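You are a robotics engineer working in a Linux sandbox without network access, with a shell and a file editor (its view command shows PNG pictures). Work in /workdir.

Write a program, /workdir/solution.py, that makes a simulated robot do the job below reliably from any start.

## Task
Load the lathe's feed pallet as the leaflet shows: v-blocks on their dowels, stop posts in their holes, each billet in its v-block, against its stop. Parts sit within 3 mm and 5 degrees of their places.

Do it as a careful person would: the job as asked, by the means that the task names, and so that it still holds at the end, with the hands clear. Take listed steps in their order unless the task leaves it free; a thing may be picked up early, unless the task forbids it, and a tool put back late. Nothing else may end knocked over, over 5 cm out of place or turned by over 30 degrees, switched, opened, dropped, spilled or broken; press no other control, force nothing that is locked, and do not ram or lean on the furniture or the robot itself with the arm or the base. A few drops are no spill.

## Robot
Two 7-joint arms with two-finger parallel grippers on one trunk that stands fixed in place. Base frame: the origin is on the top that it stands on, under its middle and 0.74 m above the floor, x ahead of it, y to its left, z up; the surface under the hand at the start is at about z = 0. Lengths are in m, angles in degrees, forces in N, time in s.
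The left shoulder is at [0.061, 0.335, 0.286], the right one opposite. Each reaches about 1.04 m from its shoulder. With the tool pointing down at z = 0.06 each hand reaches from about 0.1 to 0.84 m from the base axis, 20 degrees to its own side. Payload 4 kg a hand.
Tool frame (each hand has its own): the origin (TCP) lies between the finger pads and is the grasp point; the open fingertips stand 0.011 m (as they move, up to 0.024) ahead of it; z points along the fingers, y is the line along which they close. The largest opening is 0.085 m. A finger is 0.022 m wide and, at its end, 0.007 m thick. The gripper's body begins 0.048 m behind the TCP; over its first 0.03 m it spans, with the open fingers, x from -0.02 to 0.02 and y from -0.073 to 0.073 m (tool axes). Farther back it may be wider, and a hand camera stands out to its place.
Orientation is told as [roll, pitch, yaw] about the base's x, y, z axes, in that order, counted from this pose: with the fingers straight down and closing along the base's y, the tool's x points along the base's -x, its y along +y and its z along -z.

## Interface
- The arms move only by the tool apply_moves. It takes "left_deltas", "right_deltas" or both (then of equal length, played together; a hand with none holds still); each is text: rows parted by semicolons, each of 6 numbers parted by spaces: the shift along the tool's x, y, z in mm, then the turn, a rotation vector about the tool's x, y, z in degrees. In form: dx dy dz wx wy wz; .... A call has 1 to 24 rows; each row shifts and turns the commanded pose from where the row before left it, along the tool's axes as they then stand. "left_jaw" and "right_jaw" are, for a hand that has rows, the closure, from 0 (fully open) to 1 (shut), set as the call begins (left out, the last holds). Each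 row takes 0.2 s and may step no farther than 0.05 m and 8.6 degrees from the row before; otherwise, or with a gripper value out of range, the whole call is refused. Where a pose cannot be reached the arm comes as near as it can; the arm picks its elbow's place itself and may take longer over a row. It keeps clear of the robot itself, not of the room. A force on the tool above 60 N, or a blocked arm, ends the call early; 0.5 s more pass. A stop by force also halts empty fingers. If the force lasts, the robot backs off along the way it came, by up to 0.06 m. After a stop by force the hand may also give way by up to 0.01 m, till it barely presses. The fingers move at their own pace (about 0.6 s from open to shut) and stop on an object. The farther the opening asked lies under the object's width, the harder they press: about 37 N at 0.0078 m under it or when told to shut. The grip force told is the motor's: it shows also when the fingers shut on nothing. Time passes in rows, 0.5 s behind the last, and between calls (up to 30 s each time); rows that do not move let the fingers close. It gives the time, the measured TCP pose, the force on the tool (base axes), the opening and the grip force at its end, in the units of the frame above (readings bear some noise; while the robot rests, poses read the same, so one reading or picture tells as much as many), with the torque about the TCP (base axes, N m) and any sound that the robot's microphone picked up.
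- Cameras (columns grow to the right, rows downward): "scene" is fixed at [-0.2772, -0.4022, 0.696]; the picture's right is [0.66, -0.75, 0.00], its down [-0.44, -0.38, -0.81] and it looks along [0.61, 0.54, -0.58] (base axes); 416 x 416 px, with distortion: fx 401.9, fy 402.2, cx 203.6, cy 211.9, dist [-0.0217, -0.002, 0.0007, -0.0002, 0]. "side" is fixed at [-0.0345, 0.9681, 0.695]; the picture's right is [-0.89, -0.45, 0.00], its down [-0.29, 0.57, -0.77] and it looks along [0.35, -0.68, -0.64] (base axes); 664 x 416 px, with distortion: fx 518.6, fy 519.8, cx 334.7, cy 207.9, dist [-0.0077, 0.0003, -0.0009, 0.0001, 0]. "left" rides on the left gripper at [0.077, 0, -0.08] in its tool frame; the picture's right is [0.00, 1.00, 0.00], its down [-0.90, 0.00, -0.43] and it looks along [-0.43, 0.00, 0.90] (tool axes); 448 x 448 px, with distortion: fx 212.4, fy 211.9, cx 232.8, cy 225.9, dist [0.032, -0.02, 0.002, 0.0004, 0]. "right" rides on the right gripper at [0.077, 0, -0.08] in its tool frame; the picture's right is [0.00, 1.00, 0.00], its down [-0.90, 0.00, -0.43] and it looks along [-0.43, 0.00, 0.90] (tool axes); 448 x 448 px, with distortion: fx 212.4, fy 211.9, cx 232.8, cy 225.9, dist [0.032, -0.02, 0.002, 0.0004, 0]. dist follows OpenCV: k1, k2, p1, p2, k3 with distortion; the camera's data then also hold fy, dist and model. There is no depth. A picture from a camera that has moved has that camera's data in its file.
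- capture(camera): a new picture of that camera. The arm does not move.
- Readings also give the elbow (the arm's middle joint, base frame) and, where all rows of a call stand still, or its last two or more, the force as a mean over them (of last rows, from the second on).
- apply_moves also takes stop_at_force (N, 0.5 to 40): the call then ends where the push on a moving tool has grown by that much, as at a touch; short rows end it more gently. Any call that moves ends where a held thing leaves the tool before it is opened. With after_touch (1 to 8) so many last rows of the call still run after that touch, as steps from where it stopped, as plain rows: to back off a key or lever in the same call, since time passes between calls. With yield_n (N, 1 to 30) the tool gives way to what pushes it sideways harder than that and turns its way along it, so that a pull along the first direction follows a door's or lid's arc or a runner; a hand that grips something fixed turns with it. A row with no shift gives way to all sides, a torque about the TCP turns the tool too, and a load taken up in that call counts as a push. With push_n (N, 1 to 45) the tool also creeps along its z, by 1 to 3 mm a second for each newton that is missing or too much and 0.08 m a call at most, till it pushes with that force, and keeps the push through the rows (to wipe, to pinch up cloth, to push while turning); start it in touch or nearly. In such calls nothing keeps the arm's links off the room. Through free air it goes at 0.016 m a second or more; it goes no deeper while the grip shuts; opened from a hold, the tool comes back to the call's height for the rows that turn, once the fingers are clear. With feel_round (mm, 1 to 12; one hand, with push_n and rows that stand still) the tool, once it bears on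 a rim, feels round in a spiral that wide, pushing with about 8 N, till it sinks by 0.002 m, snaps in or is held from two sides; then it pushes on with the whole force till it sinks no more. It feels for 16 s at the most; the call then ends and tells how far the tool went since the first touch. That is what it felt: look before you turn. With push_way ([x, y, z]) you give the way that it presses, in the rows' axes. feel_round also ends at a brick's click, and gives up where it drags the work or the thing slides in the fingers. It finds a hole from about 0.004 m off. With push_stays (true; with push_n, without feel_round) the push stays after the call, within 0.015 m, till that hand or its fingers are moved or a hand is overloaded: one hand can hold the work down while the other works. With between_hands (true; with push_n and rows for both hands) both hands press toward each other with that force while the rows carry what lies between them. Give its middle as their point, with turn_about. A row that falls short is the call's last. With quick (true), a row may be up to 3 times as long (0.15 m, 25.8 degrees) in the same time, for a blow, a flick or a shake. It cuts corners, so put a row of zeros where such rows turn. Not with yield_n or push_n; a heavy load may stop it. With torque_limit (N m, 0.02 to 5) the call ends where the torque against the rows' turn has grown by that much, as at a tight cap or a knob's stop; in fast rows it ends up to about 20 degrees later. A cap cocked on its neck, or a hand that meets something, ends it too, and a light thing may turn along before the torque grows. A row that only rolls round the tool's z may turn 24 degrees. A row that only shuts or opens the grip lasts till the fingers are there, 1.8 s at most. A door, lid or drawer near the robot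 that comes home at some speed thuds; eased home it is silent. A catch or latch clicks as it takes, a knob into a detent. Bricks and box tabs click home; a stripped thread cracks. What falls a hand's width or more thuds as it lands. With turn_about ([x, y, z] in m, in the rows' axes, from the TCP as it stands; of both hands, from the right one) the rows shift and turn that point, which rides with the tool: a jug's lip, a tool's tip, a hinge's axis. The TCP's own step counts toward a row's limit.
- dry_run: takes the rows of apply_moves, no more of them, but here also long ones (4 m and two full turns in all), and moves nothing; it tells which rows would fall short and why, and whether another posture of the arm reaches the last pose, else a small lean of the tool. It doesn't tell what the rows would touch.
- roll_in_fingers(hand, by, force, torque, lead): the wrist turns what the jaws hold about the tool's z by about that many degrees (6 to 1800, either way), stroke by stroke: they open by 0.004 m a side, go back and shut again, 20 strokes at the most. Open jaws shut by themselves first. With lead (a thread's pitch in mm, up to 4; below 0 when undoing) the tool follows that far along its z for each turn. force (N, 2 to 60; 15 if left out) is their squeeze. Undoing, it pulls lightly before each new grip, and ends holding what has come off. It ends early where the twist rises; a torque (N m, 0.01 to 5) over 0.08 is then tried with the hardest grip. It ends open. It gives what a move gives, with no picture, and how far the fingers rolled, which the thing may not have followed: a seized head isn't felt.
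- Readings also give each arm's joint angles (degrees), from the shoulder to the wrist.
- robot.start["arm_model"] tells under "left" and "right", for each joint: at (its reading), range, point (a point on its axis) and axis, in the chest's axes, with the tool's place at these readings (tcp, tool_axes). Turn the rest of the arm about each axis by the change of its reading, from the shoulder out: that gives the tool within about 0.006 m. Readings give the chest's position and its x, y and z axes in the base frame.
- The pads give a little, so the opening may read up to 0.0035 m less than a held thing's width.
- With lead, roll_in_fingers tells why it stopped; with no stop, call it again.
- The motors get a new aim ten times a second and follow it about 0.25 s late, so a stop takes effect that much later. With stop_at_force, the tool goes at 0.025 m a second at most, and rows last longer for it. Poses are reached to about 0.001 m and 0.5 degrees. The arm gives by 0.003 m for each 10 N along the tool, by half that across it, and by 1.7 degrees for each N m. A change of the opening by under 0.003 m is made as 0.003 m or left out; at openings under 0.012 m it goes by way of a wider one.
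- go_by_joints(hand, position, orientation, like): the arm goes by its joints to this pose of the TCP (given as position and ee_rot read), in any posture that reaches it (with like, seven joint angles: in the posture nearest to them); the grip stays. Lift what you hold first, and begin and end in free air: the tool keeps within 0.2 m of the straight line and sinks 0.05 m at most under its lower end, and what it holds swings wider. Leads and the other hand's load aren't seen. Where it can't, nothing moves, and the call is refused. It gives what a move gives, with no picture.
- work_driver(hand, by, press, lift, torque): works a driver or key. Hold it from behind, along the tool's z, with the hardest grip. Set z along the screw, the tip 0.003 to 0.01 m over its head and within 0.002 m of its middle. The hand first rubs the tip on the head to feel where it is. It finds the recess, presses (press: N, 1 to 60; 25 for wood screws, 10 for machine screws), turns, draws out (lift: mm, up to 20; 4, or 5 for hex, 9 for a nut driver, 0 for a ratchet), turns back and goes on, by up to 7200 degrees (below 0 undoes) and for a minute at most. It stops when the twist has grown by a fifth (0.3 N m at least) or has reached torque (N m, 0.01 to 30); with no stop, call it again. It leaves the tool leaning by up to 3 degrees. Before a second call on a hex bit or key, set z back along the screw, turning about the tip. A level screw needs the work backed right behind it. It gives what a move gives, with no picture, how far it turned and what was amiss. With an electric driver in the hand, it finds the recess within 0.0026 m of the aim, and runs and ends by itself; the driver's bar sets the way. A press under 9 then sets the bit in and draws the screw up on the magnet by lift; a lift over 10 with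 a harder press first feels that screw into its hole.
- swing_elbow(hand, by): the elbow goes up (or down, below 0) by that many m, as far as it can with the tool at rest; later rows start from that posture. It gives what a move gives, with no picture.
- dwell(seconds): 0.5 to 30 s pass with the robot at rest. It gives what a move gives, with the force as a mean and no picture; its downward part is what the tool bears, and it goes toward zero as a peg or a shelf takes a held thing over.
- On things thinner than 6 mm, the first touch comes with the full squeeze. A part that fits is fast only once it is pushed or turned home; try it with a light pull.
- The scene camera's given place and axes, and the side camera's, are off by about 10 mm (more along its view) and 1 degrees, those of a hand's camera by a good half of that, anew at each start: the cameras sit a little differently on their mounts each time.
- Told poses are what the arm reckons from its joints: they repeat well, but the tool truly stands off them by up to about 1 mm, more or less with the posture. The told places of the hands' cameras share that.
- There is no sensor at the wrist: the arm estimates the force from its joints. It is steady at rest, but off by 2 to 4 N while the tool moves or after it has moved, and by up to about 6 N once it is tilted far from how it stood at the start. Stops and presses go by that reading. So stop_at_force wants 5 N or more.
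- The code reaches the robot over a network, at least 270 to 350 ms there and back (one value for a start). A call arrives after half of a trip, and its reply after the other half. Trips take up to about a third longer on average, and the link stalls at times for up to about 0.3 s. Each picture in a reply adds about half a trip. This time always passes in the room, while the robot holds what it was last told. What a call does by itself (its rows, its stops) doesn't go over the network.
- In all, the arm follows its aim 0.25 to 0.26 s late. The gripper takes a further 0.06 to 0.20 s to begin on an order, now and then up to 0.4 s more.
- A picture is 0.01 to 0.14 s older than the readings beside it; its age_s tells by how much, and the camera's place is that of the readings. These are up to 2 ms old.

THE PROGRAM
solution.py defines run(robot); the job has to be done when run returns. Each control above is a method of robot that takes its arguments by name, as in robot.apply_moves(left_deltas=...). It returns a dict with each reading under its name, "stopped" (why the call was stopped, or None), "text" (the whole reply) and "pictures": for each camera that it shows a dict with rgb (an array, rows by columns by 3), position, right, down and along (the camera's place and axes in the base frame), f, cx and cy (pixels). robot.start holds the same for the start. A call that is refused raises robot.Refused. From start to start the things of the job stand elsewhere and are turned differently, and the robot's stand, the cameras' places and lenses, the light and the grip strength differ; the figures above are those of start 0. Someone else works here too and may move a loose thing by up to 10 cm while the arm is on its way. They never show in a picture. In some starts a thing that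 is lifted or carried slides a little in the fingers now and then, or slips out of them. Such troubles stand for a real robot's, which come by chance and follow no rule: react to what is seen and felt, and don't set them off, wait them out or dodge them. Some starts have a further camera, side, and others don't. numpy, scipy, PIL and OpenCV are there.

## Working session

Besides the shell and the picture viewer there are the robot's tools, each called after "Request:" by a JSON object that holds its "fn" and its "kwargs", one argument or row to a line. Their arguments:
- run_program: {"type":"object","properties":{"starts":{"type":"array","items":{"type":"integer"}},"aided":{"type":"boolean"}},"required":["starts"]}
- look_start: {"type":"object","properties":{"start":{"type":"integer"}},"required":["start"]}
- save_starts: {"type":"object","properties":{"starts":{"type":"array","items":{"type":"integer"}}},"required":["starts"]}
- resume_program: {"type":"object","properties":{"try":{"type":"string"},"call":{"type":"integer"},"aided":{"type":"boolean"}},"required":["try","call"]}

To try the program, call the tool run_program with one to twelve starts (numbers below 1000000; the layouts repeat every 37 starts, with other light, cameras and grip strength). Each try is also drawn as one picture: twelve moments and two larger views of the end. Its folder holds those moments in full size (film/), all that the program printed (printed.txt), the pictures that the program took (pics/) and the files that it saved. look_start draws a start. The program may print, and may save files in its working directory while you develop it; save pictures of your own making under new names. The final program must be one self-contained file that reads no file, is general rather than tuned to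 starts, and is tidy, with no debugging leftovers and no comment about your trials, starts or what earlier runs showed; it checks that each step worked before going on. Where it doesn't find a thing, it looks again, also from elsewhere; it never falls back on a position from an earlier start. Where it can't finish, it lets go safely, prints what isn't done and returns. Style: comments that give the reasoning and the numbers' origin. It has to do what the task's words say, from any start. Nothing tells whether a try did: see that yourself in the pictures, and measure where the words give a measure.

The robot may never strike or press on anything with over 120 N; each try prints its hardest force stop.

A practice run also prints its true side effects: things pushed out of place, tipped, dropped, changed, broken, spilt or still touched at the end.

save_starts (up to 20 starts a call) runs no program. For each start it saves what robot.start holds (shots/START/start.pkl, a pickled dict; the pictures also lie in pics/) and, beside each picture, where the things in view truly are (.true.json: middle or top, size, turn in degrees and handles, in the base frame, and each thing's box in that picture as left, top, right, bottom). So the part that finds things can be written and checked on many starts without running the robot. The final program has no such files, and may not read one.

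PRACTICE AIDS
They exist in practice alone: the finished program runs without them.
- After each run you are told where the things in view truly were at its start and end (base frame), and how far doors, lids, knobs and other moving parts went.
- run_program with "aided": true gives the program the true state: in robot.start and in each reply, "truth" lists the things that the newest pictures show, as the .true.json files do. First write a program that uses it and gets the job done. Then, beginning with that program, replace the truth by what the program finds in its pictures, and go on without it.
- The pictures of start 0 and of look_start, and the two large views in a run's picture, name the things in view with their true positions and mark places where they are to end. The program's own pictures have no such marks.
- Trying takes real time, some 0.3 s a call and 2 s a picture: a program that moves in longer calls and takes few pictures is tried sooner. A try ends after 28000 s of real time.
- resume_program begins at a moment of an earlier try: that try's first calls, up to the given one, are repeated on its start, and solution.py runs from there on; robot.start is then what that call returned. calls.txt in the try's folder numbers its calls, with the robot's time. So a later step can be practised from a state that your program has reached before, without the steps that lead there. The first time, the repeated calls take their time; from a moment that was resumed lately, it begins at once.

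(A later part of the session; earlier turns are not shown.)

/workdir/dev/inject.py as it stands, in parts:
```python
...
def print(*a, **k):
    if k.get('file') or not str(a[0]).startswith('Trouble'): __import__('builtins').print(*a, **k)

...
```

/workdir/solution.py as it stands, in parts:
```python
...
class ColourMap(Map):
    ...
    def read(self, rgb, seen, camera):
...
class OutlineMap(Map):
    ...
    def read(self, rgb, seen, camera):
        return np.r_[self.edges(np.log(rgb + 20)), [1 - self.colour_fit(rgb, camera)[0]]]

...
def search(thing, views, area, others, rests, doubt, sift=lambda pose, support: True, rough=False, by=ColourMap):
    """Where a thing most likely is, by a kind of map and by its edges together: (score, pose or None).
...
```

```bash
cd /workdir && for d in runs/046_*; do echo "== $d $(stat -c %y $d/log.txt | cut -c12-19)"; grep -E "TUG|TROUBLE|LETGO|STOP |DRAG|ASIDE|SEATED .* billet|plan .* billet.*array|Traceback" $d/log.txt | cut -c1-190; done; dmesg 2>/dev/null | tail -5
```

```text
== runs/046_start1094 07:54:42
98 203s TROUBLE the red v-block is not where it was
282 587s LETGO aluminium billet (391.3 -13.6 139.8)
282 587s TROUBLE the right hand was let go: the held thing left the tool
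313 653s SEATED aluminium billet 0.3mm 0.2deg
313 653s plan nylon billet 10.19 left [0.48, -97.72, 0.04, 18.78, -14.95, 51.48] (0.04, np.float64(0.056), None, array([0.05055812, 0.04841359, 0.        ]))
324 688s LETGO brass billet (302.6 -3.0 121.9)
324 688s TROUBLE the right hand was let go: the held thing left the tool
358 755s SEATED brass billet 2.4mm 0.4deg
358 755s plan nylon billet 10.19 left [0.48, -97.72, 0.04, 18.78, -14.95, 51.48] (0.04, np.float64(0.056), None, array([0.05055812, 0.04841359, 0.        ]))
== runs/046_start576 08:39:23
291 569s SEATED aluminium billet 0.6mm 0.5deg
313 609s SEATED brass billet 2.1mm 0.6deg
321 635s plan nylon billet 13.93 left [0.48, -97.69, 0.03, 18.71, -15.03, 51.22] (0.04, np.float64(0.056), None, array([0.05074355, 0.04821921, 0.        ]))
322 650s STOP stopped in row 3 (left hand): the arm was blocked (arm near the other arm); the commanded pose is now the measured one
322 650s TROUBLE the left hand was stopped in row 3 (left hand): the arm was blocked (arm near the other arm); the commanded pose is now the measured one
323 652s plan nylon billet 10.00 left [0.46, -100.57, 0.03, 24.3, -17.59, 234.11] (0.04, np.float64(0.056), None, array([0.05074355, 0.04821921, 0.        ]))
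328 673s plan nylon billet 9.90 left [0.46, -100.52, 0.03, 24.34, -17.54, 234.22] (0.04, np.float64(0.056), None, array([0.05060481, 0.0483648 , 0.        ]))
331 691s TUG nylon billet (50.6 48.4 0.0)
338 704s TUGGED nylon billet err(-0.6 -1.1 -0.1) tilt 69
360 740s SEATED nylon billet 0.5mm 0.1deg
386 798s SEATED copper billet 1.7mm 0.7deg
== runs/046_start578 09:09:37
282 527s SEATED aluminium billet 0.7mm 0.0deg
282 527s plan nylon billet 2.48 left [0.48, -90.53, 0.03, 2.68, 7.54, 160.42] (0.04, np.float64(0.056), None, array([ 0.03755983, -0.01375715,  0.        ]))
287 550s plan nylon billet 2.30 left [0.48, -90.44, 0.03, 2.72, 7.52, 160.1] (0.04, np.float64(0.056), None, array([ 0.03750451, -0.01390725,  0.        ]))
290 570s TUG nylon billet (37.5 -13.9 0.0)
297 582s TUGGED nylon billet err(-0.4 0.7 0.1) tilt 26
307 599s LETGO nylon billet (125.1 -80.3 94.9)
307 599s TROUBLE lifting the nylon billet, the hand was let go: the held thing left the tool
342 676s SEATED nylon billet 0.5mm 0.2deg
366 716s SEATED brass billet 1.1mm 0.4deg
377 739s LETGO copper billet (371.8 -150.0 100.9)
377 739s TROUBLE the right hand was let go: the held thing left the tool
410 804s SEATED copper billet 0.9mm 0.2deg
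421 829s LETGO steel billet (603.7 -207.4 90.7)
421 829s TROUBLE lifting the steel billet, the hand was let go: the held thing left the tool
== runs/046_start580 09:09:44
101 208s STOP stopped in row 6 (left hand): the held thing left the tool; the commanded pose is now the measured one
101 208s TROUBLE the left hand was stopped in row 6 (left hand): the held thing left the tool; the commanded pose is now the measured one
302 603s SEATED aluminium billet 0.6mm 0.1deg
302 603s plan nylon billet 3.81 right [0.46, 74.22, 0.04, 6.76, 23.03, 163.65] (0.04, np.float64(0.056), None, array([0.03722906, 0.05927898, 0.        ]))
310 635s STOP stopped in row 6 (left hand): the held thing left the tool; the commanded pose is now the measured one
312 638s LETGO brass billet (317.3 -109.9 99.2)
312 638s TROUBLE lifting the brass billet, the hand was let go: the held thing left the tool
328 683s STOP stopped in row 7 (left hand): the held thing left the tool; the commanded pose is now the measured one
328 683s TROUBLE lifting the brass billet, the hand was stopped in row 7 (left hand): the held thing left the tool; the commanded pose is now the measured one
346 733s STOP stopped in row 6 (right hand): the held thing left the tool; the commanded pose is now the measured one
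346 733s TROUBLE lifting the brass billet, the hand was stopped in row 6 (right hand): the held thing left the tool; the commanded pose is now the measured one
378 793s SEATED brass billet 1.0mm 0.7deg
378 793s plan nylon billet 3.44 right [0.46, 74.22, 0.04, 6.76, 23.03, 163.65] (0.04, np.float64(0.056), None, array([0.03722906, 0.05927898, 0.        ]))
== runs/046_start613 09:09:30
290 568s SEATED aluminium billet 0.3mm 0.2deg
290 568s plan nylon billet 9.91 left [0.48, -97.42, 0.04, 18.45, -15.35, 50.25] (0.04, np.float64(0.056), None, array([0.05134025, 0.04758339, 0.        ]))
300 599s LETGO brass billet (318.0 -108.3 101.4)
300 599s TROUBLE lifting the brass billet, the hand was let go: the held thing left the tool
329 657s SEATED brass billet 2.1mm 1.0deg
329 657s plan nylon billet 9.92 left [0.48, -97.42, 0.04, 18.45, -15.35, 50.25] (0.04, np.float64(0.056), None, array([0.05134025, 0.04758339, 0.        ]))
336 691s plan nylon billet 9.81 left [0.48, -97.65, 0.04, 18.74, -14.99, 51.34] (0.04, np.float64(0.056), None, array([0.05060932, 0.04836008, 0.        ]))
340 710s TUG nylon billet (50.6 48.4 0.0)
347 723s TUGGED nylon billet err(1.4 1.3 2.6) tilt 67
358 742s LETGO nylon billet (206.4 -187.1 140.2)
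358 742s TROUBLE the left hand was let go: the held thing left the tool
390 824s SEATED nylon billet 0.5mm 0.3deg
== runs/046_start615 09:09:38
255 479s STOP stopped in row 6 (left hand): the held thing left the tool; the commanded pose is now the measured one
255 479s TROUBLE the left hand was stopped in row 6 (left hand): the held thing left the tool; the commanded pose is now the measured one
287 542s SEATED aluminium billet 0.7mm 0.3deg
297 565s LETGO brass billet (317.8 -112.3 101.4)
297 565s TROUBLE lifting the brass billet, the hand was let go: the held thing left the tool
330 631s SEATED brass billet 1.2mm 0.6deg
334 639s plan nylon billet 6.34 left [0.48, -90.49, 0.03, 2.68, 7.54, 160.4] (0.04, np.float64(0.056), None, array([ 0.03756625, -0.01373961,  0.        ]))
338 655s plan nylon billet 2.31 left [0.48, -90.45, 0.03, 2.68, 7.54, 160.41] (0.04, np.float64(0.056), None, array([ 0.03757836, -0.01370645,  0.        ]))
341 675s TUG nylon billet (37.6 -13.7 0.0)
348 686s TUGGED nylon billet err(0.3 0.4 -0.1) tilt 24
373 724s SEATED nylon billet 0.6mm 0.7deg
384 753s STOP stopped in row 10 (right hand): the held thing left the tool; the commanded pose is now the measured one
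384 753s TROUBLE the right hand was stopped in row 10 (right hand): the held thing left the tool; the commanded pose is now the measured one
392 773s plan copper billet 3.32 left [0.41, -71.56, 0.03, 15.85, 2.16, 97.75] (0.028, np.float64(0.044), None, array([ 0.03786332, -0.0128984 ,  0.        ]))
== runs/046_start617 09:09:52
144 289s STOP stopped in row 3 (left hand): the held thing left the tool; the commanded pose is now the measured one
144 289s TROUBLE the left hand was stopped in row 3 (left hand): the held thing left the tool; the commanded pose is now the measured one
223 458s STOP stopped in row 7 (left hand): the held thing left the tool; the commanded pose is now the measured one
223 458s TROUBLE lifting the stop post 3, the hand was stopped in row 7 (left hand): the held thing left the tool; the commanded pose is now the measured one
305 624s LETGO aluminium billet (380.4 -108.4 106.4)
305 624s TROUBLE lifting the aluminium billet, the hand was let go: the held thing left the tool
337 688s SEATED aluminium billet 0.4mm 0.1deg
337 688s plan nylon billet 4.52 right [0.48, 73.38, 0.04, 8.42, 28.79, 163.7] (0.04, np.float64(0.056), None, array([0.03804112, 0.05876115, 0.        ]))
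361 742s SEATED brass billet 2.6mm 0.7deg
361 742s plan nylon billet 4.52 right [0.48, 73.38, 0.04, 8.42, 28.79, 163.7] (0.04, np.float64(0.056), None, array([0.03804112, 0.05876115, 0.        ]))
368 775s plan nylon billet 3.32 right [0.46, 74.02, 0.03, 7.05, 22.94, 162.91] (0.04, np.float64(0.056), None, array([0.0381952 , 0.05866112, 0.        ]))
== runs/046_start650 09:09:53
279 557s TROUBLE held as it is, the aluminium billet cannot be set in its place
280 559s ASIDE aluminium billet
299 621s LETGO aluminium billet (538.0 -195.4 99.5)
299 621s TROUBLE the right hand was let go: the held thing left the tool
332 688s SEATED aluminium billet 0.6mm 0.3deg
332 688s plan nylon billet 9.78 left [0.47, -97.16, 0.04, 18.17, -15.68, 49.22] (0.04, np.float64(0.056), None, array([0.05197541, 0.04688877, 0.        ]))
354 820s SEATED brass billet 1.3mm 0.6deg
354 820s plan nylon billet 9.78 left [0.47, -97.16, 0.04, 18.17, -15.68, 49.22] (0.04, np.float64(0.056), None, array([0.05197541, 0.04688877, 0.        ]))
== runs/046_start652 09:09:29
276 533s SEATED aluminium billet 0.5mm 0.3deg
276 533s plan nylon billet 2.30 left [0.44, -88.16, 0.04, -0.0, 0.0, 158.78] (0.04, np.float64(0.056), None, array([ 0.03773291, -0.01327507,  0.        ]))
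281 555s plan nylon billet 2.33 left [0.48, -90.36, 0.03, 2.7, 7.53, 160.27] (0.04, np.float64(0.056), None, array([ 0.03756587, -0.01374064,  0.        ]))
284 577s TUG nylon billet (37.6 -13.7 0.0)
291 589s TUGGED nylon billet err(1.0 0.3 0.1) tilt 25
302 608s LETGO nylon billet (255.0 82.5 123.3)
302 608s TROUBLE the left hand was let go: the held thing left the tool
337 686s SEATED nylon billet 0.6mm 0.2deg
348 709s LETGO brass billet (260.6 25.6 122.8)
348 709s TROUBLE the right hand was let go: the held thing left the tool
377 769s SEATED brass billet 1.1mm 0.5deg
== runs/046_start654 09:09:30
280 513s SEATED aluminium billet 1.1mm 0.2deg
280 513s plan nylon billet 3.82 right [0.46, 74.34, 0.04, 6.59, 23.08, 164.06] (0.04, np.float64(0.056), None, array([0.03667559, 0.05962299, 0.        ]))
307 568s SEATED brass billet 2.4mm 0.3deg
307 568s plan nylon billet 3.82 right [0.46, 74.34, 0.04, 6.59, 23.08, 164.06] (0.04, np.float64(0.056), None, array([0.03667559, 0.05962299, 0.        ]))
314 601s plan nylon billet 3.43 right [0.46, 74.13, 0.03, 6.94, 22.98, 163.2] (0.04, np.float64(0.056), None, array([0.03778417, 0.05892671, 0.        ]))
317 620s TUG nylon billet (37.8 58.9 0.0)
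324 632s TUGGED nylon billet err(2.6 -3.3 -0.4) tilt 13
335 650s LETGO nylon billet (186.7 81.4 110.2)
335 650s TROUBLE the right hand was let go: the held thing left the tool
365 708s SEATED nylon billet 0.6mm 0.3deg
377 731s LETGO copper billet (414.6 126.5 140.6)
377 731s TROUBLE the right hand was let go: the held thing left the tool
== runs/046_start689 09:09:48
278 502s SEATED aluminium billet 0.5mm 0.3deg
278 502s plan nylon billet 2.51 left [0.48, -90.75, 0.03, 2.68, 7.54, 160.4] (0.04, np.float64(0.056), None, array([ 0.03750208, -0.01391381,  0.        ]))
283 525s plan nylon billet 2.32 left [0.48, -90.61, 0.03, 2.67, 7.54, 160.51] (0.04, np.float64(0.056), None, array([ 0.03756341, -0.01374737,  0.        ]))
286 547s TUG nylon billet (37.6 -13.7 0.0)
293 557s TUGGED nylon billet err(-2.0 -0.8 0.4) tilt 24
304 577s LETGO nylon billet (267.8 143.4 129.0)
304 577s TROUBLE the left hand was let go: the held thing left the tool
340 653s SEATED nylon billet 0.9mm 0.8deg
350 671s LETGO brass billet (317.9 -107.9 102.7)
350 671s TROUBLE lifting the brass billet, the hand was let go: the held thing left the tool
378 756s TROUBLE no clear way for the right hand
== runs/046_start691 09:09:28
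275 514s SEATED aluminium billet 0.5mm 0.1deg
275 514s plan nylon billet 4.38 right [0.48, 73.6, 0.04, 7.68, 29.0, 165.16] (0.04, np.float64(0.056), None, array([0.03630727, 0.05984799, 0.        ]))
285 549s LETGO brass billet (318.6 -109.7 99.2)
285 549s TROUBLE lifting the brass billet, the hand was let go: the held thing left the tool
316 607s SEATED brass billet 1.6mm 0.7deg
316 607s plan nylon billet 4.38 right [0.48, 73.6, 0.04, 7.68, 29.0, 165.16] (0.04, np.float64(0.056), None, array([0.03630727, 0.05984799, 0.        ]))
323 640s plan nylon billet 3.39 right [0.46, 74.2, 0.04, 6.97, 22.97, 163.12] (0.04, np.float64(0.056), None, array([0.03779441, 0.05892014, 0.        ]))
326 660s TUG nylon billet (37.8 58.9 0.0)
333 672s TUGGED nylon billet err(1.7 -0.6 0.3) tilt 10
358 709s SEATED nylon billet 0.8mm 0.2deg
369 731s LETGO copper billet (458.1 8.6 140.2)
369 731s TROUBLE the right hand was let go: the held thing left the tool
```

```bash
cd /workdir && cat dev/build.sh && ls dev/parts dev/bak && dev/build.sh final && awk 'length>120' solution.py | wc -l && python -m pyflakes solution.py; wc -l solution.py; diff solution.py dev/bak/final_044.py | head -400
```

```text
#!/bin/bash
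# build.sh final|dev|inject "KINDS=Post;CHANCE=(1,.5);ORACLE=1;LAST_STEP=2"
cd /workdir; cat dev/parts/*.py > solution.py
[ "$1" != final ] && cat dev/stub.py >> solution.py
[ "$1" == inject ] && cat dev/inject.py >> solution.py && echo "$2" >> solution.py
tar czf dev/bak/$(date +%d%H%M%S).tgz dev/parts
python3 -c "import ast;ast.parse(open('solution.py').read())" && wc -l solution.py
dev/bak:
24140012.tgz
24142137.tgz
24143033.tgz
24150531.tgz
24160327.tgz
24165021.tgz
24170910.tgz
24174926.tgz
24181720.tgz
24184449.tgz
24190603.tgz
24193808.tgz
24193835.tgz
24205251.tgz
24211234.tgz
24215739.tgz
24221312.tgz
24230409.tgz
25010057.tgz
25032346.tgz
25040145.tgz
25043638.tgz
25044737.tgz
25051204.tgz
25061105.tgz
25062027.tgz
25063742.tgz
25065610.tgz
25065703.tgz
25073045.tgz
25073900.tgz
final_036.py
final_039.py
final_044.py
final_1938.py
final_2112.py
final_2230.py
inject_046.py
parts_044.tgz

dev/parts:
a_head.py
b_geom.py
c_shapes.py
d_view.py
e_arm.py
f1_search.py
f2_parts.py
g_plan.py
h_scene.py
i_job.py
2052 solution.py
0
2052 solution.py
963d962
<     tugs = ()           # holds by which it can only be drawn along the bench
1067,1073c1066,1069
<         # A billet weighs up to 0.5 kg and swings in the pads unless it is lifted near its middle.
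<         self.holds = self.side_holds(0, 0) + self.side_holds(0.012, 2.5) + self.end_holds()
<         self.tugs = self.side_holds(length / 2 - 0.012, 0)
< 
<     def side_holds(self, along, cost):
<         return [(off * Z, turn(roll * Z)[:3, 1], self.diameter, cost + abs(roll) / 10)
<                 for off in sorted({-along, along}) for roll in (0, 18, -18)]
---
>         # Metal billets weigh 0.5 kg and tip in the pads unless held near the middle; nylon weighs a third of that.
>         offsets = (0, 0.012, -0.012) + ((0.03, -0.03, 0.048, -0.048) if metal == "nylon" else ())
>         self.holds = [(along * Z, turn(roll * Z)[:3, 1], diameter, np.sqrt(abs(along) / 0.002) + abs(roll) / 10)
>                       for along in offsets for roll in (0, 18, -18)] + self.end_holds()
1107c1103
< # part then goes to its place, or aside to be taken anew, or is only dragged along the bench.
---
> # part then goes to its place, or aside to be taken anew, or is only dragged by the shut fingertips.
1148c1144
< def grasps(part, pose, holds):
---
> def grasps(part, pose):
1151c1147
<     for centre, across, width, cost in holds:
---
>     for centre, across, width, cost in part.holds:
1186c1182
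< def best_move(part, pose, seats, obstacles, handicap=lambda side, T: 0, limit=np.inf, holds=None):
---
> def best_move(part, pose, seats, obstacles, handicap=lambda side, T: 0, limit=np.inf):
1192c1188
<                for cost, T, width in grasps(part, pose, holds or part.holds) for side in SHOULDER]
---
>                for cost, T, width in grasps(part, pose) for side in SHOULDER]
1217,1224c1213,1216
< def within(area, point, margin):
<     return (abs(carry(inv(area[0]), point)[:2]) < np.subtract(area[1:], margin)).all()
< 
< 
< def ways_out(part, step, seats, bench, obstacles, limit):
<     """(cost, shift) for ways along the bench, step degrees apart, to where a part has a move under a limit."""
<     points, ways = carry(raised(part.pose, 0.004), part.shape.skin), []
<     for angle in heading(part.pose[:3, 2]) + np.arange(0, 360, step):
---
> def ways_out(part, obstacles):
>     """(cost, shift) for ways along the bench to where the fingers can get round a part, without rolling it."""
>     points = carry(raised(part.pose, 0.004), part.shape.skin)
>     for angle in heading(part.pose[:3, 2]) + np.arange(0, 360, 180 if isinstance(part, Round) else 30):
1229,1247c1221,1223
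<             if within(bench, points.mean(0) + way, part.shape.radius + 0.02):
<                 onward = best_move(part, shift(way) @ part.pose, seats, obstacles, limit=limit)
<                 ways += [(20 * length + onward.cost, way)] if onward.side else []
<     return sorted(ways, key=lambda o: o[0])
< 
< 
< def passable(side, T, width, way, obstacles):
<     """Whether the hand can go along a way, keeping its turn."""
<     return all(effort(side, U) + crowding(side, U, width, width, obstacles, 0.002) < np.inf
<                for U in (shift(k * way) @ T for k in (0.2, 0.5, 1)))
< 
< 
< def best_tug(part, seat, bench, obstacles, handicap, limit):
<     """The cheapest Move that draws a billet into the open, gripped near one end; its cost includes the next one."""
<     grip = best_move(part, part.pose, None, obstacles, handicap, limit, part.tugs)
<     for extra, way in ways_out(part, 45, [(0, seat)], bench, obstacles, limit - grip.cost) if grip.side else ():
<         if passable(grip.side, grip.tool, grip.width, way, obstacles[grip.side]):
<             return grip._replace(cost=grip.cost + extra, drag=way)
<     return Move()
---
>             grip = best_move(part, shift(way) @ part.pose, None, obstacles, limit=12)
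>             if grip.side:
>                 yield 20 * length + grip.cost, way
1250c1226
< def best_drag(part, bench, obstacles, handicap):
---
> def best_drag(part, obstacles, handicap):
1257,1258c1233
<     step = 180 if isinstance(part, Round) else 30       # drawn crosswise, a round part would roll
<     best, ways = Move(), ways_out(part, step, None, bench, obstacles, 12)
---
>     best, ways = Move(), sorted(ways_out(part, obstacles), key=lambda o: o[0])
1264c1239,1241
<                 if cost + extra < best.cost and passable(side, T, 0, way, obstacles[side]):
---
>                 hindrance = (effort(side, U) + crowding(side, U, 0, 0, obstacles[side], 0.002)
>                              for U in (shift(k * way) @ T for k in (0.2, 0.5, 1)))
>                 if cost + extra < best.cost and sum(hindrance) < np.inf:
1411a1389
>         on_bench = (abs(carry(inv(self.bench[0]), points.mean(0))[:2]) < np.add(self.bench[1:], 0.02)).all()
1413c1391
<         return steady and within(self.bench, points.mean(0), -0.02) and not sunk and room.min() < 0.008
---
>         return steady and on_bench and not sunk and room.min() < 0.008
1731,1735d1708
<         if best.cost > 6 and part.tugs and carry(part.pose, part.shape.middle)[2] < part.diameter / 2 + 0.005:
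<             # A billet on the bench, whose middle may be hemmed in.
<             tug = best_tug(part, scene.seat(part), scene.bench, obstacles, handicap, min(best.cost, 24))
<             if tug.cost < best.cost:
<                 return tug
1741c1714
<             drag = best_drag(part, scene.bench, obstacles, handicap)
---
>             drag = best_drag(part, obstacles, handicap)
1800c1773
<         """Grip a part."""
---
>         """Grip a part and lift it."""
1813,1823d1785
< 
<     def tug(self, arm, way):
<         """Draw the held part along the bench, only just eased off it, and let go wherever that ends."""
<         start = arm.aim
<         for goal in (raised(start, 0.002), shift(way) @ raised(start, 0.002), shift(way) @ start):
<             if not arm.line(goal, 0.005, stop_at_force=2 * TOUCH):      # its friction adds to the reading's drift
<                 break
<         self.release(arm, arm.pose @ arm.grip)
< 
<     def lift(self, arm):
<         """Slowly at first: the part may have to come out of a hole or off its dowels."""
1824a1787
>         # Slowly at first: it may have to come out of a hole or off its dowels.
1826c1789
<             raise Trouble(f"lifting the {arm.load.name}, the hand was {arm.stopped}")
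---
>             raise Trouble(f"lifting the {part.name}, the hand was {arm.stopped}")
1993c1956
<         if not plan.width:
---
>         if plan.drag is not None:
1996,1998d1958
<         if plan.drag is not None:
<             return self.tug(self.working, plan.drag)
<         self.lift(self.working)
python3.13: No module named pyflakes
```

```bash
cd /workdir && free -m && ps aux --sort=-%mem | head -8 && cat dev/check.py
```

```text
               total        used        free      shared  buff/cache   available
Mem:            3984         412        3556          13         277        3571
Swap:              0           0           0
USER       PID %CPU %MEM    VSZ   RSS TTY      STAT START   TIME COMMAND
root         1  0.5  0.3  67884 14968 ?        S<Ll Dec24   6:52 /process_api --firecracker-init --addr 0.0.0.0:2024 --max-ws-buffer-size 32768 --block-local-connections --log-vsock-port 5002 --control-vsock-port 5001 --listen-vsock-port 2024 --tcp-readiness-only --auth-required
agent    16997  0.0  0.1   7112  4224 ?        R    09:10   0:00 ps aux --sort=-%mem
agent      445  0.0  0.0   5992  3480 ?        Ss   Dec24   0:01 bash /dev/fd/3
agent    16998  0.0  0.0   7696  3312 ?        S    09:10   0:00 head -8
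agent    16993  0.0  0.0   5992  3216 ?        S    09:10   0:00 bash /dev/fd/3
agent    16994  0.0  0.0   5732  2728 ?        S    09:10   0:00 bash /dev/fd/3
import numpy as np,sys
# per start: pallet x y yaw | 5 blocks x y | 5 billets x y (stations 1..5) | posts x y (any order), in mm
for line in sys.stdin:
    if not line.strip(): continue
    tag,rest=line.split(':'); P,B,L,S=[np.array(p.split(),float) for p in rest.split('|')]
    a=np.radians(P[2]); R=np.array([[np.cos(a),-np.sin(a)],[np.sin(a),np.cos(a)]])
    B,L,S=[(v.reshape(-1,2)-P[:2])@R for v in (B,L,S)]; xs=76.*np.arange(-2,3)
    # the told yaw is rounded to a degree: refine it within that
    hole=np.array([65.5,45.5,65.5,45.5,65.5]); S=S[S[:,0].argsort()]
    want=[np.c_[xs,np.full(5,-2.5)],np.c_[xs,hole-8-np.array([60,40,60,40,60])],np.c_[xs,hole]]
    best=min(([np.linalg.norm(v@np.array([[np.cos(d),-np.sin(d)],[np.sin(d),np.cos(d)]])-w,axis=1).max() for v,w in zip((B,L,S),want)] for d in np.radians(np.linspace(-.5,.5,11))),key=sum)
    print(tag,'worst mm: blocks %.1f billets %.1f posts %.1f'%tuple(best))
```

```bash
cd /workdir && cp solution.py dev/bak/final_047.py && tar czf dev/bak/parts_047.tgz dev/parts && python - <<'E'
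import ast,builtins,symtable,re
src=open('solution.py').read()
top=symtable.symtable(src,'s','exec')
g={s.get_name() for s in top.get_symbols() if s.is_assigned() or s.is_imported() or s.is_namespace()}
used=set()
def walk(t):
    for s in t.get_symbols():
        if s.is_referenced() and (s.is_global() or t is top):
            used.add(s.get_name())
            if s.get_name() not in g and not hasattr(builtins,s.get_name()): print('undefined',t.get_name(),s.get_name())
    for c in t.get_children(): walk(c)
walk(top)
print('unused globals',g-used)
tree=ast.parse(src)
attrs={n.attr for n in ast.walk(tree) if isinstance(n,ast.Attribute)}
for c in ast.walk(tree):
    if isinstance(c,ast.ClassDef):
        for f in c.body:
            if isinstance(f,ast.FunctionDef) and not f.name.startswith('__') and f.name not in attrs: print('unused method',c.name,f.name)
print([l for l in src.splitlines() if re.search(r'truth|open\(|pickle|imwrite|debug|TODO|trial|start \d',l)])
E
sed -n 1,60p solution.py
```

```text
unused globals {'run'}
[]
"""Load the lathe's feed pallet: five v-blocks, five stop posts, five billets.

Everything is found with the two hand cameras, by fitting the edges of solid
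models to the pictures.  Each part is then fetched with a grip chosen for reach
and clearance, measured again in the fingers above its place, set down against
a force limit and inspected.  Lengths are in m, angles in degrees, forces in N.
"""
import itertools
from collections import namedtuple
from contextlib import suppress
from functools import cached_property, lru_cache

import cv2
import numpy as np
from scipy.ndimage import maximum_filter
from scipy.spatial import ConvexHull
from scipy.spatial.distance import cdist
from scipy.spatial.transform import Rotation

# ------------------------------------------------------------------ geometry

X, Y, Z = np.eye(3)
inv = np.linalg.inv
norm = np.linalg.norm


def unit(v):
    return np.asarray(v, float) / np.maximum(norm(v, axis=-1, keepdims=True), 1e-12)


def wrap(angle):
    return (angle + 180) % 360 - 180


def heading(v):
    return np.degrees(np.arctan2(v[1], v[0]))


def angle_about(a, b, axis):
    return np.degrees(np.arctan2(np.cross(a, b) @ axis, a @ b))


def shift(*offset):
    T = np.eye(4)
    T[:3, 3] = np.ravel(offset)
    return T


def turn(vector):
    """Pose that turns by a rotation vector in degrees."""
    T = np.eye(4)
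    T[:3, :3] = cv2.Rodrigues(np.radians(np.asarray(vector, float)))[0]
    return T


def twist(T):
    """Shift and rotation vector of a pose, as six numbers."""
    return np.r_[T[:3, 3], Rotation.from_matrix(T[:3, :3]).as_rotvec(degrees=True)]
```

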